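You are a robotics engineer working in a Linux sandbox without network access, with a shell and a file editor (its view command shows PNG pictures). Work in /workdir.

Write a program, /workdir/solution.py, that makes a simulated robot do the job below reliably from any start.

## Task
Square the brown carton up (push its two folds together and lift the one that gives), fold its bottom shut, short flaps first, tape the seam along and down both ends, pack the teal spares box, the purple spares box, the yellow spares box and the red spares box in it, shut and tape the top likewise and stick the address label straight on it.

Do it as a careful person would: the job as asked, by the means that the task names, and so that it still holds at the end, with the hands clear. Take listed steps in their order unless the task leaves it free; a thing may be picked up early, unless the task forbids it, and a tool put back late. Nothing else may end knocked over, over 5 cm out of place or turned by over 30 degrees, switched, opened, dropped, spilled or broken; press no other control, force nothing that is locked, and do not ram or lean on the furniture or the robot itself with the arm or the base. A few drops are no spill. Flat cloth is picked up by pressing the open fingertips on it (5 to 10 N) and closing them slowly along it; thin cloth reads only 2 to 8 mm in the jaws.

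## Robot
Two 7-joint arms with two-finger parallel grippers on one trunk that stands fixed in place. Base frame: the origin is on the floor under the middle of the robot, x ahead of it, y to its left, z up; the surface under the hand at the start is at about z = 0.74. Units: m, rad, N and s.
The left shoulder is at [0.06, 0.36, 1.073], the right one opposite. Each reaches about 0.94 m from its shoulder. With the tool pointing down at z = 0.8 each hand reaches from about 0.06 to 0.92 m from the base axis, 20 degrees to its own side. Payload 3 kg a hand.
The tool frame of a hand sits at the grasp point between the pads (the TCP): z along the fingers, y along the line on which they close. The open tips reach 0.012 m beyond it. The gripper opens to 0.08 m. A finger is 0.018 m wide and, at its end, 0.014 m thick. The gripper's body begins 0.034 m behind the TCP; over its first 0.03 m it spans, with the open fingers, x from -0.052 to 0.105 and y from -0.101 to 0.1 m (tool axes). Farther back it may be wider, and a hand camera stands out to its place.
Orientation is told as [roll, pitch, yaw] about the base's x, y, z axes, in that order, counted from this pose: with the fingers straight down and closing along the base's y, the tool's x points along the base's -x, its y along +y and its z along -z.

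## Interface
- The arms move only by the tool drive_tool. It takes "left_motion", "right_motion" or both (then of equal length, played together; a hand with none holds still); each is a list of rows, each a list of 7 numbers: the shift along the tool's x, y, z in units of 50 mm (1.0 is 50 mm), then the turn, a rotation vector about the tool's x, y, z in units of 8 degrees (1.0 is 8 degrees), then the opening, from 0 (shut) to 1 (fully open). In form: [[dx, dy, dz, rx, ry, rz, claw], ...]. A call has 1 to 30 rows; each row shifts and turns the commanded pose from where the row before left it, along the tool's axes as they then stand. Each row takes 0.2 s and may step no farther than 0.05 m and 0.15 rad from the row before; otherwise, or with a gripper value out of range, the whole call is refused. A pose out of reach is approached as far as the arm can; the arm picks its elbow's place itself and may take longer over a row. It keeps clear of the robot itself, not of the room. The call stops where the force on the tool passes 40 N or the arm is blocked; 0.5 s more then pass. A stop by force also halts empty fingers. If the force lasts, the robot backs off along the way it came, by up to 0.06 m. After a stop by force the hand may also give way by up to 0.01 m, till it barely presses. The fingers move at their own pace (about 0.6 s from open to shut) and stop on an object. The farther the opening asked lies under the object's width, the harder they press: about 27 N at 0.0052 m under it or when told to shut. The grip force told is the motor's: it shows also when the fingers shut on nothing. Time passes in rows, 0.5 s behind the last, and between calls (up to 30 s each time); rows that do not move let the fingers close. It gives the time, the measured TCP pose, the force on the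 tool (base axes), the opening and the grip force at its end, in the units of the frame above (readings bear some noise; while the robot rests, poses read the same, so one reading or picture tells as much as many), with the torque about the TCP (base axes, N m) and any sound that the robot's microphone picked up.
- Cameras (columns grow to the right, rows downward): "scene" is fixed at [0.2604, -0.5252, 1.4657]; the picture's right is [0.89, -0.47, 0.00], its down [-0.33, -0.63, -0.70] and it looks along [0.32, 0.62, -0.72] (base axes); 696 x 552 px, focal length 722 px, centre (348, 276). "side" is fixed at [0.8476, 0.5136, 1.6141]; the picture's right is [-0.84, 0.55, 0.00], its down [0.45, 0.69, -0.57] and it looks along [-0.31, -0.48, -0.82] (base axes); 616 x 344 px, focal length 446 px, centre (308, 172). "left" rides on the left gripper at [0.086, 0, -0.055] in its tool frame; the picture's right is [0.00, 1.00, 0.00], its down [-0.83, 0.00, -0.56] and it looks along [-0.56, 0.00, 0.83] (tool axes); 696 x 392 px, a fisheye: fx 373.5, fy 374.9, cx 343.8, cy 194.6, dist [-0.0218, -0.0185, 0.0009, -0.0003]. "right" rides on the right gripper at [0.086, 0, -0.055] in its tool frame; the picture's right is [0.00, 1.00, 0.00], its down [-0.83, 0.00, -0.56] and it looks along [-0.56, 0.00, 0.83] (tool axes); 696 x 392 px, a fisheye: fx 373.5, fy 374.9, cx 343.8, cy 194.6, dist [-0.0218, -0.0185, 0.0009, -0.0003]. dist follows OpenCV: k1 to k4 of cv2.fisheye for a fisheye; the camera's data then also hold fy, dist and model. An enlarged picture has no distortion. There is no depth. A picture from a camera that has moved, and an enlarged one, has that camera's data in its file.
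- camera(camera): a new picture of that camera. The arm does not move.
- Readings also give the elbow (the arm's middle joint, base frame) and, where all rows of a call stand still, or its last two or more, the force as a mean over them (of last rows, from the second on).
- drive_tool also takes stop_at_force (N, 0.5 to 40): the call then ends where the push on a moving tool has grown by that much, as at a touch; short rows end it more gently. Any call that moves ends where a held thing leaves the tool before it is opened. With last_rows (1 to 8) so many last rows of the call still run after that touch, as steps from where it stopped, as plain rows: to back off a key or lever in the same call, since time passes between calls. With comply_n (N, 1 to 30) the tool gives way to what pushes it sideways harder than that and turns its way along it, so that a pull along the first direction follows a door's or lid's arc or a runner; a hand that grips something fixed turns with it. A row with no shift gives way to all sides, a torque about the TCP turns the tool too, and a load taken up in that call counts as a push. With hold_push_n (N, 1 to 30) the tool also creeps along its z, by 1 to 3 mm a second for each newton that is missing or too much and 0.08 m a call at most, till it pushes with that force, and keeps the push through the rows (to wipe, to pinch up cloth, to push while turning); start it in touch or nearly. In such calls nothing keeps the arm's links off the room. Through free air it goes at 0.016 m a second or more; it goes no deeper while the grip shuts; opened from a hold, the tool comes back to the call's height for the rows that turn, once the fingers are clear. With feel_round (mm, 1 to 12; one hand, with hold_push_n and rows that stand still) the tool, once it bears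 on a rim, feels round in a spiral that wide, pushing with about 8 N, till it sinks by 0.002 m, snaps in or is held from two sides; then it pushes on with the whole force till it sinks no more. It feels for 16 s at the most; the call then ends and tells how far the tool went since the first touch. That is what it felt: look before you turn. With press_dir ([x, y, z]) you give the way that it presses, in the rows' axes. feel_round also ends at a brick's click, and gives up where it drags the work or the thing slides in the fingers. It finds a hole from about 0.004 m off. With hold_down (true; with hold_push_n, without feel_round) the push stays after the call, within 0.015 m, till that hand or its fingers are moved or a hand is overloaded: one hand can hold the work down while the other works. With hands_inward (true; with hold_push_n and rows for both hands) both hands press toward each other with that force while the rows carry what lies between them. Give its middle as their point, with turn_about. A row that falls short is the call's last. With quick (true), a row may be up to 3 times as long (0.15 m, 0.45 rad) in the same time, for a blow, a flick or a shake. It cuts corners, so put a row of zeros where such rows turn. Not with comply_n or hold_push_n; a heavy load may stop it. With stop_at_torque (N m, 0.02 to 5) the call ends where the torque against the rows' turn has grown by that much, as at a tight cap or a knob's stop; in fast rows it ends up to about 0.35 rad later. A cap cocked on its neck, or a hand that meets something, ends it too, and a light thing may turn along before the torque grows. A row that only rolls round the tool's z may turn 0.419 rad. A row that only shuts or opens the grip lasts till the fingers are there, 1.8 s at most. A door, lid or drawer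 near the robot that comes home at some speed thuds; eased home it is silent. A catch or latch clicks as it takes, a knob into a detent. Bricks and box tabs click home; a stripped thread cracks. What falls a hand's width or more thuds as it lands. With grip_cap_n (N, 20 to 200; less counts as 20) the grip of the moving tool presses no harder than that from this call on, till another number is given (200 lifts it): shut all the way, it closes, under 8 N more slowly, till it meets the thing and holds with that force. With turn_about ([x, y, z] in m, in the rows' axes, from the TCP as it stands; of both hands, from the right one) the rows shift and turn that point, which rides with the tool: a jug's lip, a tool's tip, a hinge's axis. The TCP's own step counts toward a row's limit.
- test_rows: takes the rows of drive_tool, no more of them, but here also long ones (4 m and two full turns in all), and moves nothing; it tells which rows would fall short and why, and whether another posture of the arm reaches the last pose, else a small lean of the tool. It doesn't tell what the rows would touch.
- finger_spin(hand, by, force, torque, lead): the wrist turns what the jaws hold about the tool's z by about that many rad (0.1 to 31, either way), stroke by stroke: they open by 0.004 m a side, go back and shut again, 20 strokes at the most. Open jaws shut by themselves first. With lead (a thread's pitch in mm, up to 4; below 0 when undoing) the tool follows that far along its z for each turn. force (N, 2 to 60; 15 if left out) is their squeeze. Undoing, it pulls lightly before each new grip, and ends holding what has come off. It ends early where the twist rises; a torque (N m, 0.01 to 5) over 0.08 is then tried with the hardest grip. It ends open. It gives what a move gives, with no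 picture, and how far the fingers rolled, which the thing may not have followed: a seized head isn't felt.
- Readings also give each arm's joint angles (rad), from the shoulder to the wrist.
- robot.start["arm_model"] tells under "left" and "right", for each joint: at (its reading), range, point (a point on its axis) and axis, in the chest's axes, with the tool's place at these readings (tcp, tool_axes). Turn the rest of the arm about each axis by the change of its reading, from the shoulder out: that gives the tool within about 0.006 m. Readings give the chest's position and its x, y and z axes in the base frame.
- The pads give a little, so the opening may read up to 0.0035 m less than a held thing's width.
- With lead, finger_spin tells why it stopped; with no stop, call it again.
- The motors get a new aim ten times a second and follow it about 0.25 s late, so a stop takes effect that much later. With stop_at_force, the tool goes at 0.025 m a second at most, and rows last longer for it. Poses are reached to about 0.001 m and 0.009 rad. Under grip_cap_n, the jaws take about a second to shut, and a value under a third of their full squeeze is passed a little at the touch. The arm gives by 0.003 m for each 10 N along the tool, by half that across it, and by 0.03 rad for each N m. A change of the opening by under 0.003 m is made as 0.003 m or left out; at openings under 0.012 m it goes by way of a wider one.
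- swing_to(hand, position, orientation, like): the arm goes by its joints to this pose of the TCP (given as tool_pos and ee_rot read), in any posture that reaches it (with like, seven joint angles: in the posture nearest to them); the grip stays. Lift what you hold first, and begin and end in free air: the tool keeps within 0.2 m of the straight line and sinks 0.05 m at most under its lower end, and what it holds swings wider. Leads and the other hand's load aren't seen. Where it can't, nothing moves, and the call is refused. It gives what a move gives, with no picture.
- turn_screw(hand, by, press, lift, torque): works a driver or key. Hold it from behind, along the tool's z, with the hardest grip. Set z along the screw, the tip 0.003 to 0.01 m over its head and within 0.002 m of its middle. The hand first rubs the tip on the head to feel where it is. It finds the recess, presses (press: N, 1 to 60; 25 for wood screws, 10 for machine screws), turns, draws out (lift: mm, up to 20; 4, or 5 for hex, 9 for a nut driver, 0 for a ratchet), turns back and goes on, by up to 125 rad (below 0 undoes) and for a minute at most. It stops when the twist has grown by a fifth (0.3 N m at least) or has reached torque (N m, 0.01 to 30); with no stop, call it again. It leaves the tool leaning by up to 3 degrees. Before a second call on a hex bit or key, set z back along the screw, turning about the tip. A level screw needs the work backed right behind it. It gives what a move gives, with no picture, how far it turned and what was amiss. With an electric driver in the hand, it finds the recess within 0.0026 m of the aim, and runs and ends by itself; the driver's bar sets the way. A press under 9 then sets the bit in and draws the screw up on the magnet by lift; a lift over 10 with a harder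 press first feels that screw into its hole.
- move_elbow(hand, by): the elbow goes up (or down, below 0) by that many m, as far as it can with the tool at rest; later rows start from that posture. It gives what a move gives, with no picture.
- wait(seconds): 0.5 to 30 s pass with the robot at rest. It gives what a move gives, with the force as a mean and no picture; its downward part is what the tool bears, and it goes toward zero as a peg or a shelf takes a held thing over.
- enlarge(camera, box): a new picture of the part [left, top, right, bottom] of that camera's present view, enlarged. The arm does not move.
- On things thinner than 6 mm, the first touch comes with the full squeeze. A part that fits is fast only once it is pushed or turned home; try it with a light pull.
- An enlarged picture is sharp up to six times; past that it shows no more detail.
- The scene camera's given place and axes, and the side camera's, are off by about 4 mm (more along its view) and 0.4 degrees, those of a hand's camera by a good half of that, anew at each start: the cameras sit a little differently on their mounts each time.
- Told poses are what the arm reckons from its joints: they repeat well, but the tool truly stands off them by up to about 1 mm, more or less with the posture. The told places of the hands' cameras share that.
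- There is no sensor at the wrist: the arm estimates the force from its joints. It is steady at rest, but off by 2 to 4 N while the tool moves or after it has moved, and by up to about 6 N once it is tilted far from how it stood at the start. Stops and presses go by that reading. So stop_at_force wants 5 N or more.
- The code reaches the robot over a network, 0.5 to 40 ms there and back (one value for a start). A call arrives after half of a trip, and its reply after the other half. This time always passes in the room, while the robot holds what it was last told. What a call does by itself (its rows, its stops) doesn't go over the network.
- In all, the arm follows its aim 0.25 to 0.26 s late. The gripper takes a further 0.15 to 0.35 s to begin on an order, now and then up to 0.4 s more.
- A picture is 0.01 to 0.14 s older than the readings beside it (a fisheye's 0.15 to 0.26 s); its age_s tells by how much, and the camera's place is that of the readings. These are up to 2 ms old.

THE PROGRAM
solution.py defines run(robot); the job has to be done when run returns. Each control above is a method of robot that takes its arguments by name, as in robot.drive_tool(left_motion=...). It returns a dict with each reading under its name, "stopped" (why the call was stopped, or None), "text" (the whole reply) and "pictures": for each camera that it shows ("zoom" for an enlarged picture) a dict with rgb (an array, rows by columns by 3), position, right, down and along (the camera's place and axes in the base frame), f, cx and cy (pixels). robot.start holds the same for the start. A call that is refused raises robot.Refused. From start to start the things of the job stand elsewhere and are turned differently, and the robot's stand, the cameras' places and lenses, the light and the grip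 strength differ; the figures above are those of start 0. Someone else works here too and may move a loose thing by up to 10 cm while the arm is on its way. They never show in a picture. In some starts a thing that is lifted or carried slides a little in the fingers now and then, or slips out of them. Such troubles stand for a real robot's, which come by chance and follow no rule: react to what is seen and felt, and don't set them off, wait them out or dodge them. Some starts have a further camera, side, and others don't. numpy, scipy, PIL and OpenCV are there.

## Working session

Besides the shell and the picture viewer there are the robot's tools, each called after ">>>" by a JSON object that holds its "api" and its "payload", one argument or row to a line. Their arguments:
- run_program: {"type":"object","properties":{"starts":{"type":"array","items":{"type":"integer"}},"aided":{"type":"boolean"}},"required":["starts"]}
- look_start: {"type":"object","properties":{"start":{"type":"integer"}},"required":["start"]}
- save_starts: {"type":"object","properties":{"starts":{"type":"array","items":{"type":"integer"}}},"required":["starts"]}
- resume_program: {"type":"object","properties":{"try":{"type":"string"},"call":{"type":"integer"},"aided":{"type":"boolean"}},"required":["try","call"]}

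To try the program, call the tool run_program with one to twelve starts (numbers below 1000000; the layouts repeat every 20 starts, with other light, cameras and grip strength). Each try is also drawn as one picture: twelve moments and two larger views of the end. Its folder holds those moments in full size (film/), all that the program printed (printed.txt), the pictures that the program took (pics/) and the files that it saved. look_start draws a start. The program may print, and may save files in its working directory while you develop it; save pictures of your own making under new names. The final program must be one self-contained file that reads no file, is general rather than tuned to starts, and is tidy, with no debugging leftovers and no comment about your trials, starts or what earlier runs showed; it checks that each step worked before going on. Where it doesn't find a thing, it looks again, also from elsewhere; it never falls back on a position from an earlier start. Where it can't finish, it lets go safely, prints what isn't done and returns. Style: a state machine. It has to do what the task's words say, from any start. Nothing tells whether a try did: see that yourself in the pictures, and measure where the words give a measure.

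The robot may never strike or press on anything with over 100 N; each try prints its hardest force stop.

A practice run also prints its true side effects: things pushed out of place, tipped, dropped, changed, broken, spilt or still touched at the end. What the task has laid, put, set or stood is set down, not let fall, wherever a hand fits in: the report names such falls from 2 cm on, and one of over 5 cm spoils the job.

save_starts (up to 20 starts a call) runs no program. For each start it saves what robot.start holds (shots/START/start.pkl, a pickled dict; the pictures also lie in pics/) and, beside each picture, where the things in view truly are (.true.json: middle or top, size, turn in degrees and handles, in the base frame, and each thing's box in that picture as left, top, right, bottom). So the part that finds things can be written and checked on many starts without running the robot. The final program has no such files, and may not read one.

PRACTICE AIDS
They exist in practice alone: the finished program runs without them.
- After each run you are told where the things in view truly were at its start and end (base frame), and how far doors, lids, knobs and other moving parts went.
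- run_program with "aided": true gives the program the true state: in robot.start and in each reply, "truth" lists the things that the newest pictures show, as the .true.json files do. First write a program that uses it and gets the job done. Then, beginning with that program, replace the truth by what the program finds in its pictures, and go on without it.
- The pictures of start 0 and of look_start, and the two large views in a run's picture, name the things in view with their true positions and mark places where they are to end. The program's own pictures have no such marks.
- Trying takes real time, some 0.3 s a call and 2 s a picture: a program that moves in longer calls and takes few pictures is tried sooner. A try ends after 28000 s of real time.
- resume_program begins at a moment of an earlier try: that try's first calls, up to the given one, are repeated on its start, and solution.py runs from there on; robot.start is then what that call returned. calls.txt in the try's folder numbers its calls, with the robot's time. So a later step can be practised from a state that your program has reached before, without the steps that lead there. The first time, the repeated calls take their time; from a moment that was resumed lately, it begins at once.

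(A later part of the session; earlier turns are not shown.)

```bash
cd /workdir; cat src/p5_job.py | sed -n 520,750p
```

```text
    def tape(self):
        """Tape the seam from the far end to the near one while the left hand holds it shut."""
        if self.taped:
            return self.check_tape
        carton = self.look_at_flaps((88, 50), (88, 85))
        if carton.flaps[2:].min() < 35:
            return self.fold_long
        self.done = 5 if carton.shut else 2
        if astray(carton.frame, self.place):
            self.shift_carton(self.place)
            return self.tape
        arms, top = self.arms, carton.top.moved(z=SKIN)
        arms.rest(*HANDS)
        self.take_gun()
        arms.move(viewpoint(top(0.04, -0.18, 0.1), 0.4, top.yaw - 90, 55),
                  gun_at(top, 0.06, 0.04, 10, y=-0.18), hold=1)
        self.check_hold(*self.shoot('left'))
        if abs(self.held.values[0]) > 0.006 or abs(self.held.values[3]) > 8:
            raise Trouble('the tape gun has slid in the fingers')
        arms.travel(left=on_seam(top, 0.08), hold=1)
        if not self.still_there(copy.deepcopy(carton), self.shoot('left')):
            raise Trouble('the carton has moved')
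        arms.go('left', on_seam(top, 0.04))
        arms.go('left', on_seam(top, -0.005), step=0.006, hold=2)
        self.tape_far_end(top)
        arms.go('left', [Goal(top(-0.05, 0, 0.05)), Goal(top(-0.04, 0.12, 0.08)), beside_seam(top, 0.03)])
        arms.go('left', beside_seam(top, -0.008), step=0.008, hold=2)
        self.tape_near_end(top)
        self.taped = True
        if carton.shut:
            self.gun_place.values[1] += self.parked
            self.parked = 0.0
        arms.move(beside_seam(top, 0.1), gun_at(top, -HALF_LENGTH - 0.047, -TAPE_LEG, 36, y=-0.135))
        self.put_down(self.gun_place)
        return self.check_tape

    def roll(self, top, *path, step=0.008):
        """Take the roller along a path of (x, z, slant); True if tape is heard to unwind."""
        self.arms.heard = ''
        self.arms.go('right', [self.held.corrected(gun_at(top, *place)) for place in path],
                     step=step, turn=3.5, hold=2)
        return 'rip' in self.arms.heard

    def tape_far_end(self, top):
        """Press the tape's end onto the far wall and roll up over the edge."""
        arms, r, wall = self.arms, ROLLER_RADIUS, HALF_LENGTH + SKIN
        arms.go('right', [gun_at(top, 0.15, 0.03, 0, y=-0.05), gun_at(top, 0.15, -0.03, 5)])
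        self.check_hold()
        self.roll(top, (wall + r + 0.006, -TAPE_LEG, 5))
        for x in wall + r - np.arange(0.005, 0.016, 0.002):
            if self.roll(top, (x, -TAPE_LEG, 5), step=0.004):
                break
        x -= 0.004
        self.roll(top, (x, -TAPE_LEG, 5))
        if not self.roll(top, (x, 0.004, 5)):
            raise Trouble('the tape does not stick to the far wall')
        self.roll(top, (x, r + 0.003, 5), (wall - 0.012, r + 0.003, 5), step=0.004)
        free = arms.force('right')[2]
        self.roll(top, (wall - 0.014, r - 0.005, 5), step=0.004)
        push = arms.force('right')[2] - free
        self.held.values[0] -= np.clip(push - 12, -10, 10) * 0.0004
        self.roll(top, (wall - 0.018, r - 0.005, 5), (0.07, r - 0.005, 5))

    def tape_near_end(self, top):
        """Roll along the seam and down the near wall, and cut the tape there."""
        r, wall = ROLLER_RADIUS, -HALF_LENGTH - SKIN
        self.check_hold()
        if not self.roll(top, (wall + 0.004, r - 0.005, 5)):
            raise Trouble('the tape does not stick to the seam')
        self.roll(top, *((wall + 0.004, r + 0.001, slant) for slant in np.linspace(5, 72, 11)))
        self.check_hold()
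        clear = wall - r - 0.006
        self.roll(top, (wall - 0.009, r + 0.001, 72), (clear, 0.005, 72), (clear, -0.01, 72))
        for x in wall - r + np.arange(0.005, 0.018, 0.003):
            self.roll(top, (x, -0.01, 72), step=0.004)
            if self.roll(top, (x, -TAPE_LEG, 72)):
                break
            self.roll(top, (x - 0.004, -0.01, 72))
        self.roll(top, *((x - 0.009, -TAPE_LEG, slant) for slant in np.linspace(72, 36, 7)))
        for x in x + np.arange(-0.006, 0.009, 0.002):
            if 'snap' in self.arms.heard:
                break
            self.roll(top, (x, -TAPE_LEG, 36), step=0.004)
        if 'snap' not in self.arms.heard:
            raise Trouble('the tape was not cut')
        self.roll(top, (wall - 0.045, -TAPE_LEG, 36))

    def check_tape(self):
        """See that the flaps stay shut and the tape runs along the seam and down both ends."""
        carton = self.look_at_flaps((88, 85), (88, 50))
        top, views = carton.top.moved(z=SKIN), self.shoot(*HANDS)
        views += self.look(**{hand: viewpoint(top(s * 0.1, 0, -0.02), 0.3, top.yaw - s * 90 - 60, 35)
                              for hand, s in SIDE.items()})
        self.taped = False
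        if carton.flaps[2:].min() < 70 or not tape_shows(views, top):
            print('check_tape: the tape is not as it should be')
            return self.tape
        self.done = 6 if carton.shut else 3
        return self.stick_label if carton.shut else self.lay_down

    def lay_down(self):
        """Turn the carton onto its side."""
        frame = self.carton.frame
        if self.look_at_carton(Carton(frame, False, False, 88, 85), Carton(frame, True, True)).lying:
            return self.set_upright
        lying = self.stages(self.place)[1]
        if astray(self.carton.frame, lying.frame):
            self.shift_carton(lying.frame)
        else:
            self.turn_over(LAY_DOWN, lying)
        return self.lay_down

    def set_upright(self):
        """Turn the carton onto its taped bottom."""
        frame = self.carton.frame
        if not self.look_at_carton(Carton(frame, True, True), Carton(frame, False, True)).lying:
            return self.spread
        self.turn_over(SET_UPRIGHT, Carton(self.place, lying=False, shut=True))
        return self.set_upright

    def pack(self):
        """See which boxes are in the carton, and fetch the next one."""
        carton = self.look_at_flaps((0, -14))
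        self.arms.rest('left')
        view, = self.look(right=viewpoint(carton.frame(z=0.05), 0.36, carton.frame.yaw + 90, 3))
        self.boxes = [box for box in self.boxes if area_inside(view, carton, box) < 0.0005]
        if not self.boxes:
            self.done = 4
            return self.fold_short
        if carton.flaps[2:].max() > -6:
            return self.spread
        self.locate(*self.boxes)
        self.arms.rest('right')
        box = self.boxes[0]
        obstacles = [carton, *self.others(box)]
        if best_grasp(box, True, obstacles) or not self.make_room(body_points(carton)):
            self.take_box(box, True, obstacles)
            self.set_in(box)
        return self.pack

    def set_in(self, box):
        """Lower the held box onto the lower of the two piles in the carton, if it has room there."""
        arms, frame = self.arms, self.carton.frame
        for side in sorted(self.piles, key=self.piles.get):
            R = frame.R @ rz(side * 90) @ ry(PACKING_TILT) @ DOWN
            above, near, lowest = (Goal(frame(0, side * 0.021, z), R, 0.0) for z in (0.26, 0.16, 0.057))
            arms.travel(left=above, hold=1)
            self.check_hold()
            if abs(self.held.values[3]) > 9:
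                raise Trouble(f'the {box.colour} box has slid in the fingers')
            if not self.still_there(copy.deepcopy(self.carton), self.shoot('right')):
                raise Trouble('the carton has moved')
            arms.settle('left')
            arms.go('left', near, step=0.02)
            touched = arms.go('left', lowest, step=0.005, hold=2, touch=9)
            reached = arms.pose('left')[0][2] - TABLE + grip_depth(box, True)
            self.piles[side] = reached if touched else self.piles[side] + box.size[2]
            if reached < PILE_LIMIT:
                arms.go('left', Goal(grip=(box.size[1] + 0.012) / OPENING), hold=3)
                self.held = None
                arms.go('left', Goal(above.p), step=0.02)
                return
            arms.go('left', above, step=0.02)
        raise Trouble(f'the {box.colour} box does not go in')

    def stick_label(self):
        """Peel the label off its feeder, lay it beside the seam and press it on."""
        arms, label = self.arms, self.label
        view = viewpoint(label.frame(z=FEEDER_HEIGHT), 0.24, label.frame.yaw, 15)
        if not self.find(label, self.look(left=view)):
            self.locate(label)
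            raise Trouble('the label has moved')
        first, before, under, pinch = label_pinch(label)
        upright = pinching(label.frame.yaw, 90)
        arms.travel(left=Goal(first.p + 0.08 * UP, upright, first.grip))
        arms.go('left', first, hold=1)
        arms.settle('left')
        arms.go('left', [before, under], step=0.01, hold=2)
        arms.go('left', pinch, step=0.004, hold=2)
        arms.go('left', Goal(grip=0.0), hold=4)
        arms.go('left', [Goal(pinch.p + label.frame.R @ vec(x, 0, z)) for x, z in
                         ((0.005, 0.02), (0.022, 0.05), (0.04, 0.08), (0.04, 0.13))], step=0.008, hold=2)
        face = label.frame.to_base(lattice((-0.01, 0.02, 0.05), (-0.033, 0, 0.033), [FEEDER_HEIGHT]))
        if np.nanmean(share(self.shoot('left'), 'white', face)) > 0.4:
            raise Trouble('the label is still on its feeder')
        if not self.still_there(copy.deepcopy(self.carton), self.shoot('right')):
            top = self.carton.top
            self.find(self.carton, self.look(right=viewpoint(top(), 0.4, top.yaw + 90, 32)))
        spot = self.carton.top.moved(y=LABEL_OFFSET, z=SKIN)
        arms.go('left', [Goal(arms.aim['left'][0] + vec(-0.03, 0, 0.06), upright),
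                         Goal(spot(-0.01, 0, 0.16), pinching(spot.yaw, 90)),
                         Goal(spot(-0.005, 0, 0.12), pinching(spot.yaw, 45))], hold=2)
        arms.go('left', [Goal(spot(x, 0, z), pinching(spot.yaw, steep)) for x, z, steep in
                         ((-0.005, 0.085, 45), (-0.015, 0.07, 45), (-0.026, 0.052, 46),
                          (-0.034, 0.038, 48))], step=0.005, hold=2)
        R = spot.R @ rx(10) @ ry(22) @ rz(170) @ DOWN
        touching = spot(0.046, 0, 0.009 * sin(22) + 0.014 * sin(10)) - TIP * R[:, 2]
        away = Goal(spot(0.13, -0.12, 0.13), rz(160) @ DOWN, 0.0)
        arms.travel(right=away)
        arms.go('right', [Goal(spot(0.1, 0, 0.06), R), Goal(touching + 0.02 * UP)], hold=1)
        arms.go('right', Goal(touching - 0.004 * UP), step=0.004, hold=2)
        arms.go('left', Goal(spot(-0.03, 0, 0.04), grip=0.15), hold=3)
        arms.go('left', Goal(spot(-0.065, 0, 0.045)), step=0.003, hold=2)
        arms.go('left', Goal(spot(-0.104, 0.02, 0.1)))
        arms.go('right', [Goal(spot(0.06, 0, 0.05)), away])
        arms.rest('right')
        arms.travel(left=Goal(spot(0.04, 0, 0.04), spot.R @ DOWN, 0.0))
        for x in (0.04, 0.0, -0.04):
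            arms.go('left', [Goal(spot(x, 0, 0.03)), Goal(spot(x, 0, TIP - 0.004))], step=0.006, hold=2)
            arms.go('left', Goal(spot(x, 0, 0.04)), step=0.01)
        return self.finish

    def finish(self):
        """See that the label sticks straight."""
        top = self.carton.top
        stuck = Label(*top(y=LABEL_OFFSET)[:2], top.yaw)
        stuck.base = top.origin[2] + SKIN - FEEDER_HEIGHT
        fit([stuck], self.look(left=viewpoint(top(), 0.3, top.yaw, 10)), reaches=(24, 12, 6, 3))
        if stuck.support > SURE and abs(stuck.frame.yaw - top.yaw) < 5:
            self.done = 7
        return None


def run(robot):
    Job(robot).run()
```

```bash
cd /workdir; cat src/p4_poses.py
```

```text
# ------------------------------------------------------------ room for a hand

ROOM = 0.006                            # the least gap between a hand and a thing
HAND_BODY = np.concatenate([
    lattice((-0.022, 0, 0.022), np.linspace(-0.101, 0.101, 21), [-0.034]),
    lattice((-0.022, 0, 0.022), np.linspace(-0.101, 0.101, 11), (-0.07, -0.105)),
    lattice((-0.052, -0.038, 0.035), np.linspace(-0.03, 0.03, 7), (-0.036, -0.07, -0.105)),
    lattice(np.linspace(0.05, 0.11, 6), (-0.015, 0, 0.015), (-0.043, -0.081)),
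    *[level(circle(vec(0, 0), 0.048, 10), z) for z in (-0.13, -0.16, -0.19, -0.22, -0.25)]])
ARM_UNDERSIDE = np.concatenate([level(circle(vec(0, 0), 0.09, 8), -0.02),
                                level(circle(vec(0, 0), 0.05, 8), -0.065)])


def hand_points(goals):
    """Points on a hand's surface at each of these goals."""
    clouds = []
    for p, R, grip in goals:
        fingers = [(x, s * (grip * OPENING / 2 + y), z) for x in (-0.009, 0.009) for s in (1, -1)
                   for y, z in ((0, TIP), (0.014, TIP), (0.018, -0.008), (0.026, -0.025))]
        clouds.append(np.concatenate([HAND_BODY, fingers]) @ R.T + p)
    return np.concatenate(clouds)


def body_points(thing):
    """Points that fill a thing's lower part."""
    return thing.frame.to_base(np.concatenate([
        lattice(np.linspace(x0, x1, int((x1 - x0) / 0.02) + 2),
                np.linspace(y0, y1, int((y1 - y0) / 0.02) + 2), [0.005, min(height, 0.08)])
        for x0, x1, y0, y1, height in thing.blocks]))


def clearance(points, things):
    """The least distance from the points to the things; below 0 inside one."""
    least = 1.0
    for thing in things:
        x, y, z = thing.frame.to_local(points).T.copy()
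        for x0, x1, y0, y1, height in thing.blocks:
            outside = np.array([np.maximum(x0 - x, x - x1), np.maximum(y0 - y, y - y1), z - height])
            depth = outside.max(axis=0).min()
            if depth < least:
                distance = np.linalg.norm(np.maximum(outside, 0), axis=0).min()
                least = min(least, depth if depth < 0 else distance)
    return least


def swept(pairs):
    return hand_points([goal for pair in pairs for goal in pair])


# --------------------------------------------------------- poses of the hands

FINGER_EDGE = vec(0.009, 0.0, TIP)      # the fingertips' edge on the camera's side


def pair(goal_of, *args):
    """The goals of both hands; goal_of takes +1 for the left one, -1 for the right."""
    return goal_of(1, *args), goal_of(-1, *args)


def leaning(s, lean, twist):
    """Tool axes leaning out to side s; twist 90 has the camera inside, -90 outside."""
    return rx(-s * lean) @ rz(s * twist) @ DOWN


def on_fold(s, flat, angle, roll, corner, sink):
    """Fingertips on a fold, with the walls opened to angle and the long one raised by roll."""
    own, other = (roll, angle - roll) if s > 0 else (angle - roll, roll)
    length, under = (0.22, 0.002) if s > 0 else (0.16, 0.007 + sink)
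    squeeze = np.interp(angle, [2, 8, 20, 40, 70], [0.013, 0.011, 0.004, 0.002, 0.001])
    R = flat.R @ leaning(s, np.clip(other - 28, 0, 52), -s * 90)
    y = corner + s * (length * cos(own) + 2 * SKIN * sin(max(own, other)) - squeeze)
    z = 2 * SKIN * max(cos(own), cos(other)) + length * sin(own)
    return Goal(flat(0, y, z) - R @ (FINGER_EDGE * (-s, 1, 1) - under * UP), R, 0.6)


OVERBEND = 135                          # the creases give only when bent well past square
LYING_CORNER = 0.09


def squaring_approach(flat):
    def beside(s, gap, height):
        goal = on_fold(s, flat, 2, 0, -0.03, 0)
        return goal._replace(p=goal.p + flat.R @ vec(0, s * (0.013 + gap), height))
    return [pair(beside, *place) for place in ((0.008, 0.12), (0.008, 0.03), (0.004, 0.0))]


def squaring_arc(flat, angles):
    return [pair(on_fold, flat, angle, np.interp(angle, [16, 60, 180], [0, 30, 90]),
                 np.interp(angle, [40, 70, 130], [-0.03, -0.005, LYING_CORNER]),
                 np.interp(angle, [60, OVERBEND], [0, 0.003])) for angle in angles]


def squaring_lay_down(flat):
    pairs = []
    for u in np.linspace(0, 1, 26)[1:]:
        angle = np.interp(u, [0, 0.4, 1], [OVERBEND, 108, 93])
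        short = np.interp(u, [0, 0.4, 1], [OVERBEND / 2, 45, 12])
        pairs.append(pair(on_fold, flat, angle, angle - short, LYING_CORNER, 0.003))
    return pairs


def squaring_release(flat):
    left, right = squaring_lay_down(flat)[-1]
    return [(left._replace(p=flat(0, y, z) - left.R @ (FINGER_EDGE * (-1, 1, 1))),
             right._replace(p=right.p + flat.R @ vec(0, -away, up)))
            for y, z, away, up in ((0.082, 0.2225, 0.04, 0.0), (0.1, 0.226, 0.04, 0.01),
                                   (0.11, 0.25, 0.04, 0.08))]


def squaring_sweep(flat):
    pairs = (squaring_approach(flat) + squaring_arc(flat, np.linspace(2, OVERBEND, 14))
             + squaring_lay_down(flat)[::4] + squaring_release(flat))
    return swept(pairs)


def over_side(s, carton):
    """Halfway between fingers down and a hold on the carton's side."""
    return Goal(carton.frame(0, s * 0.17, carton.middle + 0.2),
                carton.frame.R @ leaning(s, 30, 60), 1.0)


def on_side(s, top, gap, above=0.0):
    """Fingertips from above on a long wall, a little under its upper edge."""
    R = top.R @ leaning(s, 33, -90)
    return Goal(top(0, s * (HALF_WIDTH + SKIN + gap), above - 0.03) - R @ (FINGER_EDGE * (-1, 1, 1)), R, 1.0)


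class Turn:
    """A quarter turn of the carton between both hands, near side up."""

    def __init__(self, grip, swing, slope=12.0, late=0.0):
        self.grip = grip                # the fingertips' x and z from the walls' middle
        self.swing, self.slope = swing, slope
        self.late = late                # the share of the turn that keeps the first yaw

    def hold(self, s, middle, yaw, turned, gap, swing=None):
        axes = rz(yaw) @ ry(turned)
        R = axes @ ry(self.swing if swing is None else swing) @ leaning(s, 90 - self.slope, 90)
        tips = middle + axes @ vec(self.grip[0], s * (HALF_WIDTH + SKIN + gap), self.grip[1])
        return Goal(tips - R @ FINGER_EDGE, R, 1.0)

    def at(self, carton, turned, gap, above=0.0, swing=None):
        middle = carton.frame(z=carton.middle + above)
        return pair(self.hold, middle, carton.frame.yaw, turned, gap, swing)

    def carry(self, start, end, gap):
        pairs = []
        for u in np.linspace(0, 1, 19):
            middle = start.frame() + u * (end.frame() - start.frame())
            middle[2] += 0.012 + end.middle * sin(90 * u) + start.middle * cos(90 * u)
            yaw = np.interp(u, [self.late, 1], [start.frame.yaw, end.frame.yaw])
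            pairs.append(pair(self.hold, middle, yaw, 90 * u, gap))
        return pairs

    def sweep(self, start, end):
        """Points of all the room that the hands and the carton need."""
        pairs = [self.at(start, 0, 0.025), *self.carry(start, end, 0)[::3], self.at(end, 90, 0.025)]
        return np.concatenate([swept(pairs), body_points(start), body_points(end)])


STAND_UP = Turn((-0.005, 0.025), -50)
LAY_DOWN = Turn((-0.045, 0.0), -35)
SET_UPRIGHT = Turn((-0.035, 0.045), -90, slope=15, late=0.6)


def on_flap(hinge, out, angle, radius, R, face, gap, grip):
    """Fingertips on a flap folded in by angle; face +1 is its outer face, -1 its inner."""
    along = UP * cos(angle) - out * sin(angle)
    normal = face * (out * cos(angle) + UP * sin(angle))
    stand = 0.009 * abs(normal @ R[:, 0]) + (0.014 + grip * OPENING / 2) * abs(normal @ R[:, 1])
    return Goal(hinge + radius * along + (SKIN + stand + gap) * normal - TIP * R[:, 2], R, grip)


def on_short_flap(s, top, angle, gap=0.0, above=0.0):
    R = top.R @ (ry(4) @ rz(-123) if s > 0 else ry(-10) @ rz(57)) @ DOWN
    radius = np.interp(angle, [0, 90, 130, 160], [0.06, 0.05, 0.04, 0.036])
    return on_flap(top(s * HALF_LENGTH, 0, above - SHORT_DROP), top.R @ vec(s, 0, 0),
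                   angle, radius, R, 1, gap, 0.0)


def on_long_flap(s, top, angle, gap=0.0, above=0.0):
    R = top.R @ leaning(s, np.interp(angle, [0, 90], [35, 28]), -90)
    radius = np.interp(angle, [-20, 0, 90], [0.065, 0.058, 0.05])
    return on_flap(top(0, s * HALF_WIDTH, above), top.R @ vec(0, s, 0),
                   angle, radius, R, 1, gap, 1.0)


def in_long_flap(s, top, angle, gap=0.0, above=0.0):
    return on_flap(top(0, s * HALF_WIDTH, above), top.R @ vec(0, s, 0),
                   angle, 0.06, top.R @ leaning(s, 15, -90), -1, gap, 1.0)


def grip_depth(box, packing):
    """The tall boxes go in first and are taken at the top, as the hand cannot go deeper."""
    return 0.002 if packing and box.size[2] > 0.035 else 0.007


def box_grasps(box, packing):
    """Goals that hold a box; for packing, across its width and off its middle."""
    for quarter in range(4):
        yaw = box.frame.yaw + 90 * quarter
        length, width = box.size[quarter % 2], box.size[1 - quarter % 2]
        if abs(wrap(yaw - easy_yaw('left', box.frame()))) > 155 or width > (length if packing else 0.071):
            continue
        spare = length / 2 - 0.01
        choices = ([(PACKING_TILT, min(spare, 0.054 - length / 2))] if packing
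                   else product((0, -20, 20, 40), (0, 0.7 * spare, -0.7 * spare)))
        for tilt, back in choices:
            place = box.frame(z=box.size[2] - grip_depth(box, packing)) - back * rz(yaw)[:, 0]
            yield Goal(place, rz(yaw) @ ry(tilt) @ DOWN, min(1.0, (width + 0.018) / OPENING))


PACKING_TILT = 6


def backed(goal, distance):
    return goal._replace(p=goal.p - distance * goal.R[:, 2])


def carried(goal, before, after):
    """The goal that holds a thing at its new place as goal held it at the old."""
    turn = after.frame.R @ before.frame.R.T
    return Goal(after.frame() + turn @ (goal.p - before.frame()), turn @ goal.R, goal.grip)


def box_presses(box, shift):
    """Goals that press the shut fingertips on a box's top, far back so that it does not tip."""
    behind = -np.sign(np.round(box.frame.R.T @ shift, 3)) * (box.size / 2 - 0.004)
    for tilt, yaw in product((0, -25, 25, -45), (0, 45, -45, 90, -90)):
        R = rz(yaw) @ ry(tilt) @ DOWN
        tips = box.frame(*behind[:2], box.size[2] - 0.002 + 0.009 * sin(abs(tilt)))
        yield Goal(tips - TIP * R[:, 2], R, 0.0)


def flat_places(flat):
    """Places for the flat carton at which both wrists can square it, the nearest first."""
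    yaw = np.clip(flat.yaw, -4, 12)
    shifts = sorted(product((0, -0.03, 0.03), np.arange(0, -0.15, -0.01)), key=np.linalg.norm)
    return [Frame(*(flat.origin[:2] + shift), yaw) for shift in shifts]


def on_flat(s, flat):
    """Fingertips pressed on one half of the flat carton."""
    R = flat.R @ leaning(s, 10, -90)
    return Goal(flat(0, s * 0.085, 0.003) - R @ FINGER_EDGE, R, 0.5)


def within_reach(box):
    return 0.43 < box.values[0] < 0.78 and box.values[1] > 0


def arm_points(goals, hand='left'):
    """Points on a hand and on the underside of its wrist at each of these goals."""
    clouds = [hand_points(goals)]
    for goal in goals:
        joint, axis = backed(goal, 0.21).p, goal.R[:, 2]
        inward = vec(0.2, SIDE[hand] * 0.33, 1.3) - joint
        inward -= (inward @ axis) * axis
        for distance in (0.02, 0.09, 0.16):
            clouds.append(joint + distance * inward / np.linalg.norm(inward) + ARM_UNDERSIDE)
    return np.concatenate(clouds)


def best_grasp(box, packing, obstacles, least=0.004):
    """The grasp that keeps best clear of the obstacles, or None."""
    best, best_score = None, -np.inf
    for goal in box_grasps(box, packing):
        if any(apart(goal, failed) < 0.015 for failed in box.failed_grasps):
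            continue
        points = arm_points([backed(goal, distance) for distance in (0, 0.03, 0.07, 0.13)])
        lifted = body_points(box) + UP * 0.005 - 0.045 * goal.R[:, 2]
        room = min(clearance(points, obstacles), clearance(lifted, obstacles) + 0.004)
        height = points[:, 2].min() - TABLE
        score = (min(room, height + 0.006, 0.015) - 0.004 * np.hypot(*goal.R[:2, 2])
                 - 0.1 * np.linalg.norm((goal.p - box.frame())[:2])
                 - 0.00002 * abs(twist('left', goal) + 60))
        if room > least and height > 0.004 and score > best_score:
            best, best_score = goal, score
    return best


Move = namedtuple('Move', 'box moved drag')     # drag: the fingertips' way, or None to lift it


class Room:
    """Plans how to get the boxes off the points that the work needs, and fit to be packed."""

    def __init__(self, points, carton, upright, fixed):
        self.points, self.carton, self.upright, self.fixed = points, carton, upright, fixed

    def faults(self, boxes, moved=None):
        """For each box: 2 if it is in the way, 1 if it could not be packed in its turn."""
        return [2 if clearance(self.points, [box]) < (2 * ROOM if box is moved else ROOM / 2)
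                else int(not best_grasp(box, True, [self.upright, *self.fixed, *boxes[k + 1:]],
                                        0.008 if box is moved else 0.004))
                for k, box in enumerate(boxes)]

    def lifts(self, box, obstacles):
        grasp = best_grasp(box, False, obstacles)
        spots = sorted(product(np.arange(0.45, 0.73, 0.03), np.arange(0.14, 0.58, 0.03), (0, -90)),
                       key=lambda spot: np.hypot(*(spot[:2] - box.values[:2])) - spot[2] / 3000)
        for x, y, yaw in spots if grasp else ():
            moved = box.at(x, y, yaw + box.frame.yaw - twist('left', grasp))
            if (clearance(body_points(moved), obstacles) > 0.02
                    and clearance(self.points, [moved]) > 2 * ROOM
                    and clearance(arm_points([carried(grasp, box, moved)]), obstacles) > ROOM):
                yield Move(box, moved, None)

    def drags(self, box, obstacles):
        least = min(clearance(body_points(box), obstacles) - 0.001, ROOM)
        for distance, heading in product((0.035, 0.06, 0.09), (0, 180, 45, -45, 135, -135, 90, -90)):
            shift = box.frame.R @ rz(heading) @ vec(distance, 0, 0)
            moved = box.at(*(box.values[:2] + shift[:2]), box.frame.yaw)
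            way = np.concatenate([body_points(box) + u * shift for u in (0.1, 0.3, 0.6)])
            if (clearance(way, obstacles) > least and within_reach(moved)
                    and clearance(body_points(moved), obstacles) > 0.015):
                for start in box_presses(box, shift):
                    drag = [start, carried(start, box, moved)]
                    if clearance(arm_points([backed(start, 0.05), *drag]), obstacles) > ROOM:
                        yield Move(box, moved, drag)
                        break

    def moves(self, boxes, which, most=None):
        """The ways to move one of which, each with the boxes as they stand after it."""
        for kind, box in product((self.lifts, self.drags), which):
            others = [other for other in boxes if other is not box]
            for move in islice(kind(box, [self.carton, *self.fixed, *others]), most):
                yield move, [move.moved if other is box else other for other in boxes]

    def next_move(self, boxes):
        """A move that lessens the faults, alone or with one more; None if there is none."""
        faults = dict(zip(boxes, self.faults(boxes)))
        total, worst_first = sum(faults.values()), sorted(boxes, key=faults.get, reverse=True)
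        for move, after in self.moves(boxes, worst_first if total else []):
            if sum(self.faults(after, move.moved)) < total:
                return move
        for move, after in self.moves(boxes, worst_first if total else [], most=5):
            awkward = [box for box, fault in zip(after, self.faults(after)) if fault]
            if any(sum(self.faults(last, second.moved)) < total
                   for second, last in self.moves(after, awkward, most=10)):
                return move
        return None


GUN_HEIGHT = 1.15                       # of the TCP: the hanging gun clears the carton
GUN_STATION = Frame(0.62, -0.39, -63)   # where it hangs between table and carton, far from any edge
BUTT_TILT = 25


def on_handle(gun, ahead=0.0, above=0.0, grip=0.7):
    return Goal(gun.frame(*(HANDLE + (ahead, 0, above))), gun.frame.R @ DOWN, grip)


def tipped(gun, u):
    """The goal that holds the gun on its way from lying (u = 0) to hanging at its station (1)."""
    frame = between(gun.frame.moved(*HANDLE), GUN_STATION, u)
    R = frame.R @ ry(90 * u)
    nose = TABLE + np.interp(u, [0.55, 0.8], [0.002, 0.017])
    return Goal(at_height(frame(), nose + (R @ (HANDLE - NOSE))[2]), R @ DOWN, 0.0)


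def lifting(thing, grasp):
    """The way off the table. The gun leaves it hanging, or it would turn in the fingers."""
    if isinstance(thing, Gun):
        return [tipped(thing, u) for u in np.linspace(0, 1, 10)]
    return [backed(grasp, distance)._replace(grip=0.0) for distance in (0.0, 0.025, 0.06)]


def butt_arc(nose, pitches, tilts, spin):
    """Goals that hold the handle's end while the gun swings about its nose, which is a Frame."""
    length, half = (NOSE - BUTT)[0], BUTT[2]
    return [Goal(nose(half * sin(pitch) - length * cos(pitch), 0, half * cos(pitch) + length * sin(pitch)),
                 nose.R @ ry(-tilt) @ rz(spin) @ DOWN, 0.0) for pitch, tilt in zip(pitches, tilts)]


def righting(gun, place, tilt, spin):
    """The goals that hang a fallen gun by its handle's end and lay it at its place, right side up.

    It swivels between the fingers, so it can be lowered onto either of its sides.
    """
    grasp = Goal(gun.point(BUTT), gun.frame.R @ ry(-tilt) @ rz(spin) @ DOWN, 0.7)
    nose = Frame(*gun.point(vec(NOSE[0], *BUTT[1:]))[:2], gun.frame.yaw)
    up = butt_arc(nose, np.linspace(max(gun.pitch, 0), 72, 9), np.linspace(tilt, BUTT_TILT, 9), spin)
    nose = place.frame.moved(NOSE[0], BUTT[1])
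    down = butt_arc(nose, np.linspace(84, 0, 13), np.linspace(BUTT_TILT, 0, 13),
                    spin + 180 * (gun.side[2] < 0))
    nearer = nose.R[:, 0] * max(nose.origin[0] - 0.72, 0)
    down = [goal._replace(p=goal.p - nearer * min(3 - k / 4, 1)) for k, goal in enumerate(down)]
    a, b = (goal._replace(p=at_height(goal.p, down[0].p[2] + 0.015)) for goal in (up[-1], down[0]))
    midway = rz((twist('right', a) + twist('right', b)) / 2) @ DOWN
    return [grasp, *up[1:], a, Goal((a.p + b.p) / 2, midway, 0.0), b, *down]


def toppling(gun, place, tilt, spin):
    """The goals that take a gun on its edge by the roll, and lean it over at its place."""
    R = ry(-tilt) @ rz(spin) @ DOWN
    grasp = backed(Goal(gun.point(ROLL), gun.frame.R @ R, 1.0), 0.038)
    hull = (gun.frame.to_base(gun.placed(gun.hull)) - grasp.p) @ grasp.R
    lean = -np.sign(wrap(gun.values[4]))

    def hovering(p, axes, gap):
        return Goal(at_height(p, TABLE + gap - (hull @ axes[2]).min()), axes, 0.0)
    spot = place.frame(*ROLL)
    last = [hovering(spot, place.frame.R @ rx(lean * angle) @ R, 0.01 - angle / 6000)
            for angle in range(0, 49, 12)]
    middle = GUN_STATION(0.04)
    midway = rz((twist('right', grasp) + twist('right', last[0])) / 2) @ DOWN
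    return [grasp, *(hovering(*pose, 0.01) for pose in
                     (grasp[:2], (middle, grasp.R), (middle, midway))), *last]


def freeing(gun, yaw):
    """The goals that press the fingertips on a fallen gun's roll and draw it off the carton."""
    R = rz(yaw) @ leaning(-1, 20, -90)
    top = gun.point(ROLL) + (0.054 if gun.on_edge else 0.028 / abs(gun.side[2])) * UP
    end = at_height(GUN_STATION(0.08), top[2] if gun.on_edge else TABLE + 0.057)
    return [Goal(p + z * UP - R @ (FINGER_EDGE * (-1, 1, 1)), R, 0.0)
            for p, z in ((top, 0.012), (top, -0.004), (end, -0.004))]


def gun_at(top, x, z, slant, y=0.0):
    """The goal that puts the held gun's roller over the seam; slant 0 has the gun hanging."""
    ahead, up = top.R @ vec(sin(slant), 0, -cos(slant)), top.R @ vec(cos(slant), 0, sin(slant))
    arm = ROLLER - HANDLE
    return Goal(top(x, y, z) - arm[0] * ahead - arm[1] * up,
                np.stack([-ahead, up, -np.cross(ahead, up)], 1), 0.0)


def on_seam(top, above):
    """The left hand's fingertips on both long flaps."""
    return Goal(top(-0.03, 0, TIP + above), top.R @ ry(-10) @ DOWN, 0.7)


def beside_seam(top, above):
    """The left hand's fingertips on the left flap, with the hand leaning clear of the gun."""
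    R = top.R @ leaning(1, 34, -90)
    return Goal(top(0, 0.067, above) - R @ FINGER_EDGE, R, 1.0)


def gun_points(goal):
    """Points of the hand and of the gun in it."""
    outline = np.concatenate([level(circle(ROLL, 0.055), z) for z in (0, 0.058)])
    return np.concatenate([hand_points([goal]), (outline - HANDLE) @ (goal.R @ DOWN).T + goal.p])


def pinching(yaw, steep):
    """Tool axes that point along yaw, steep below level, and close over and under."""
    return rz(yaw) @ ry(steep - 90) @ rz(-90) @ DOWN


def label_pinch(label):
    """The way onto the label's free end: the lower finger slips under it and lifts it."""
    R = pinching(label.frame.yaw, 60)
    end, ahead = label.frame(-LABEL_LENGTH / 2, 0, FEEDER_HEIGHT), label.frame.R[:, 0]
    under = end + 0.004 * ahead - 0.011 * UP + 0.022 * (ahead * sin(60) + UP * cos(60))
    under = under - TIP * R[:, 2]
    places = (under - 0.006 * ahead - 0.05 * R[:, 2], under - 0.006 * ahead, under,
              end + 0.042 * ahead - 0.034 * R[:, 2] + 0.003 * UP)
    return [Goal(place, R, 0.55) for place in places]
```

```bash
cd /workdir; cat src/p1_base.py
```

```text
"""Square up, tape, pack and label a folding carton with two arms.

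The job is a state machine (class Job). Things are found with the hand cameras,
by fitting the outlines of simple solids to the pictures, and each state checks
its result by sight, force or sound before it names the next one.
"""
import copy
from collections import Counter, namedtuple
from itertools import islice, product

import cv2
import numpy as np
from scipy.spatial.transform import Rotation

# ------------------------------------------------------------------ geometry

HANDS = ('left', 'right')
SIDE = {'left': 1, 'right': -1}
TABLE = 0.74
UP = np.array([0.0, 0.0, 1.0])
DOWN = np.diag([-1.0, 1.0, -1.0])       # tool axes with the fingers straight down
TIP = 0.012                             # from the TCP to the fingertips
OPENING = 0.08
TRAVEL_HEIGHT = 1.07                    # of the TCP: above all that stands on the table

Goal = namedtuple('Goal', 'p R grip', defaults=(None, None, None))


def vec(*values):
    return np.array(values, float)


def sin(degrees):
    return np.sin(np.radians(degrees))


def cos(degrees):
    return np.cos(np.radians(degrees))


def rx(a):
    return np.array([[1, 0, 0], [0, cos(a), -sin(a)], [0, sin(a), cos(a)]])


def ry(a):
    return np.array([[cos(a), 0, sin(a)], [0, 1, 0], [-sin(a), 0, cos(a)]])


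def rz(a):
    return np.array([[cos(a), -sin(a), 0], [sin(a), cos(a), 0], [0, 0, 1]])


def wrap(angle, period=360):
    return (angle + period / 2) % period - period / 2


def easy_yaw(hand, p):
    """The tool's yaw at p that has the wrist in the middle of its range."""
    s = SIDE[hand]
    return 1.2 * np.degrees(np.arctan2(p[1] - s * 0.36, p[0] - 0.06)) - s * 45


def twist(hand, goal):
    """How far a tool is turned about the vertical, counted within the range of its wrist."""
    *_, z, w = Rotation.from_matrix(goal[1] @ DOWN).as_quat()
    middle = easy_yaw(hand, goal[0])
    return middle + wrap(np.degrees(2 * np.arctan2(z, w)) - middle)


def degrees(rotation):
    return np.degrees(rotation.magnitude())


def apart(a, b):
    """A distance between two poses, in which a degree counts as 2 mm."""
    return np.linalg.norm(a[0] - b[0]) + 0.002 * degrees(Rotation.from_matrix(a[1].T @ b[1]))


def overhead(hand, p):
    """The place at travelling height over p, or near it where the arm is not folded or stretched."""
    shoulder = vec(0.06, SIDE[hand] * 0.36, max(p[2], TRAVEL_HEIGHT))
    outward = vec(p[0], p[1], shoulder[2]) - shoulder
    distance = np.linalg.norm(outward)
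    return shoulder + outward * np.clip(distance, 0.43, 0.67) / distance


def to_wrist(hand, goal):
    """The way from the shoulder to the wrist, and how far the arm has to span for it."""
    outward = goal.p - 0.207 * goal.R[:, 2] - vec(0.06, SIDE[hand] * 0.36, TRAVEL_HEIGHT)
    x, y, z = outward @ goal.R
    return outward, np.hypot(np.hypot(x, y) - 0.088, z)


def unstretched(hand, goal):
    """The goal, drawn towards the shoulder if the arm would be stretched there."""
    outward, span = to_wrist(hand, goal)
    return goal._replace(p=goal.p - max(span - 0.67, 0) * outward / np.linalg.norm(outward))


def strain(hand, goal):
    """How far a goal lies outside the arm's comfortable range; a degree counts as 1 mm."""
    span, turned = to_wrist(hand, goal)[1], twist(hand, goal) - easy_yaw(hand, goal.p)
    return max(0.235 - span, span - 0.68, 0.001 * (abs(turned) - 135), 0)


def at_height(p, z):
    return vec(p[0], p[1], z)


class Frame:
    """An upright frame: frame(x, y, z) is that point in base coordinates."""

    def __init__(self, x, y, yaw, z=TABLE):
        self.origin = vec(x, y, z)
        self.yaw = yaw
        self.R = rz(yaw)

    def __call__(self, x=0.0, y=0.0, z=0.0):
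        return self.origin + self.R @ vec(x, y, z)

    def moved(self, x=0.0, y=0.0, z=0.0):
        x, y, z = self(x, y, z)
        return Frame(x, y, self.yaw, z)

    def to_base(self, points):
        return points @ self.R.T + self.origin

    def to_local(self, points):
        return (points - self.origin) @ self.R


def between(a, b, u):
    x, y, z = a.origin + u * (b.origin - a.origin)
    return Frame(x, y, a.yaw + u * (b.yaw - a.yaw), z)


def astray(frame, place, distance=0.04, angle=10):
    return (np.linalg.norm(frame.origin - place.origin) > distance
            or abs(wrap(frame.yaw - place.yaw)) > angle)


class Trouble(Exception):
    """A step did not go as planned."""


# ---------------------------------------------------------------------- arms

class Arms:
    """Turns goals in the base frame into the rows of drive_tool."""

    USUAL_JOINTS = vec(0.2, -0.2, -0.1, 2.2, 0.0, 1.1, 0.1)

    def __init__(self, robot):
        self.robot = robot
        self.reading = robot.start
        self.aim = {hand: self.pose(hand) for hand in HANDS}
        self.grip = {hand: min(1.0, self.width(hand) / OPENING) for hand in HANDS}
        self.heard = ''
        self.way_back = {}              # after a stop: goals a little way back on the path

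    def pose(self, hand):
        turn = Rotation.from_euler('xyz', self.reading[hand + '_ee_rot']).as_matrix()
        return np.array(self.reading[hand + '_tool_pos']), turn @ DOWN

    def force(self, hand):
        return np.array(self.reading[hand + '_force'])

    def torque(self, hand):
        return np.array(self.reading[hand + '_wrist_torque'])

    def width(self, hand):
        return self.reading[hand + '_grip_width']

    def joints(self, hand):
        return np.array(self.reading[hand + '_joint angles'])

    def note(self, reply):
        self.reading = reply
        self.heard += ''.join(line for line in reply['text'].split('\n')
                              if line.startswith('heard'))

    def trail(self, goals, step, turn):
        """For each hand, its goals row by row; the hands pass their k-th goals together."""
        trails = {hand: [Goal(*self.aim[hand], self.grip[hand])] for hand in goals}
        for k in range(max(map(len, goals.values()))):
            legs, count = {}, 1
            for hand, path in goals.items():
                start = trails[hand][-1]
                p, R, grip = (old if new is None else new
                              for old, new in zip(start, path[min(k, len(path) - 1)]))
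                shift, spin = p - start.p, Rotation.from_matrix(start.R.T @ R)
                legs[hand] = start, shift, spin, float(grip)
                count = max(count, np.linalg.norm(shift) / step, degrees(spin) / turn)
            for hand, (start, shift, spin, grip) in legs.items():
                trails[hand] += [Goal(start.p + u * shift, start.R @ (spin ** u).as_matrix(), grip)
                                 for u in np.linspace(0, 1, int(np.ceil(count - 1e-6)) + 1)[1:]]
        return trails

    @staticmethod
    def row(start, end):
        spin = Rotation.from_matrix(start.R.T @ end.R).as_rotvec(degrees=True)
        return [*(start.R.T @ (end.p - start.p) / 0.05).tolist(), *(spin / 8).tolist(), end.grip]

    def move(self, left=None, right=None, step=0.04, turn=7.0, hold=0, touch=None):
        """Go through the goals. With touch (N), stop there and return True."""
        goals = {hand: path if isinstance(path, list) else [path]
                 for hand, path in zip(HANDS, (left, right)) if path is not None}
        trails = {hand: trail + trail[-1:] * hold
                  for hand, trail in self.trail(goals, step, turn).items()}
        options = {} if touch is None else {'stop_at_force': touch}
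        self.way_back = {}
        for first in range(0, max(map(len, trails.values())) - 1, 30):
            parts = {hand: trail[first:first + 31] for hand, trail in trails.items()}
            self.note(self.robot.drive_tool(**options, **{
                hand + '_motion': list(map(self.row, part, part[1:]))
                for hand, part in parts.items()}))
            for hand, part in parts.items():
                self.aim[hand], self.grip[hand] = part[-1][:2], part[-1].grip
            stopped = self.reading['stopped']
            if stopped or 'out of reach' in self.reading['text']:
                self.settle(*goals)
                if touch and stopped and 'limit' not in stopped and 'blocked' not in stopped:
                    return True
                for hand, trail in trails.items():
                    gaps = [apart(goal, self.aim[hand]) for goal in trail[:first + 31]]
                    behind = [goal for goal, gap in zip(trail[:np.argmin(gaps) + 1], gaps)
                              if gap > 0.03] or trail[:1]
                    self.way_back[hand] = Goal(*behind[-1][:2])
                raise Trouble(stopped or 'a pose was out of reach')
        return False

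    def go(self, hand, path, **options):
        return self.move(**{hand: path}, **options)

    def both(self, pairs, **options):
        """Move along a list of (left goal, right goal)."""
        return self.move([a for a, _ in pairs], [b for _, b in pairs], **options)

    def shifted(self, hand, shift):
        return Goal(self.aim[hand][0] + shift)

    def settle(self, *hands):
        """Count the next moves from where the hands really are."""
        for hand in hands:
            self.aim[hand] = self.pose(hand)

    def wait(self, seconds):
        self.note(self.robot.wait(seconds=seconds))

    def travel(self, left=None, right=None, **options):
        """Go up, across and down to the goals, turning the wrist the way that it can."""
        paths = {}
        for hand, goal in zip(HANDS, (left, right)):
            if goal is not None:
                p, R = self.aim[hand]
                start, end = overhead(hand, p), overhead(hand, goal.p)
                midway = rz((twist(hand, (p, R)) + twist(hand, goal)) / 2) @ DOWN
                paths[hand] = [Goal(start), Goal((start + end) / 2, midway),
                               goal._replace(p=end), goal]
        self.move(**paths, **options)

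    def rest(self, *hands):
        """Take empty hands up and to their own sides, with the arms in the usual posture."""
        for hand in hands:
            s, p = SIDE[hand], self.aim[hand][0]
            place = vec(0.54, s * 0.3, TRAVEL_HEIGHT + 0.02)
            usual = self.USUAL_JOINTS * vec(s, 1, s, 1, s, 1, 1)
            if p[2] < TRAVEL_HEIGHT - 0.005:
                self.go(hand, Goal(overhead(hand, p)))
            if apart(self.aim[hand], (place, DOWN)) > 0.01:
                self.note(self.robot.swing_to(hand=hand, position=place.tolist(),
                                              orientation=[0.0] * 3, like=usual.tolist()))
                self.settle(hand)
                if self.reading['stopped']:
                    raise Trouble(self.reading['stopped'])
```

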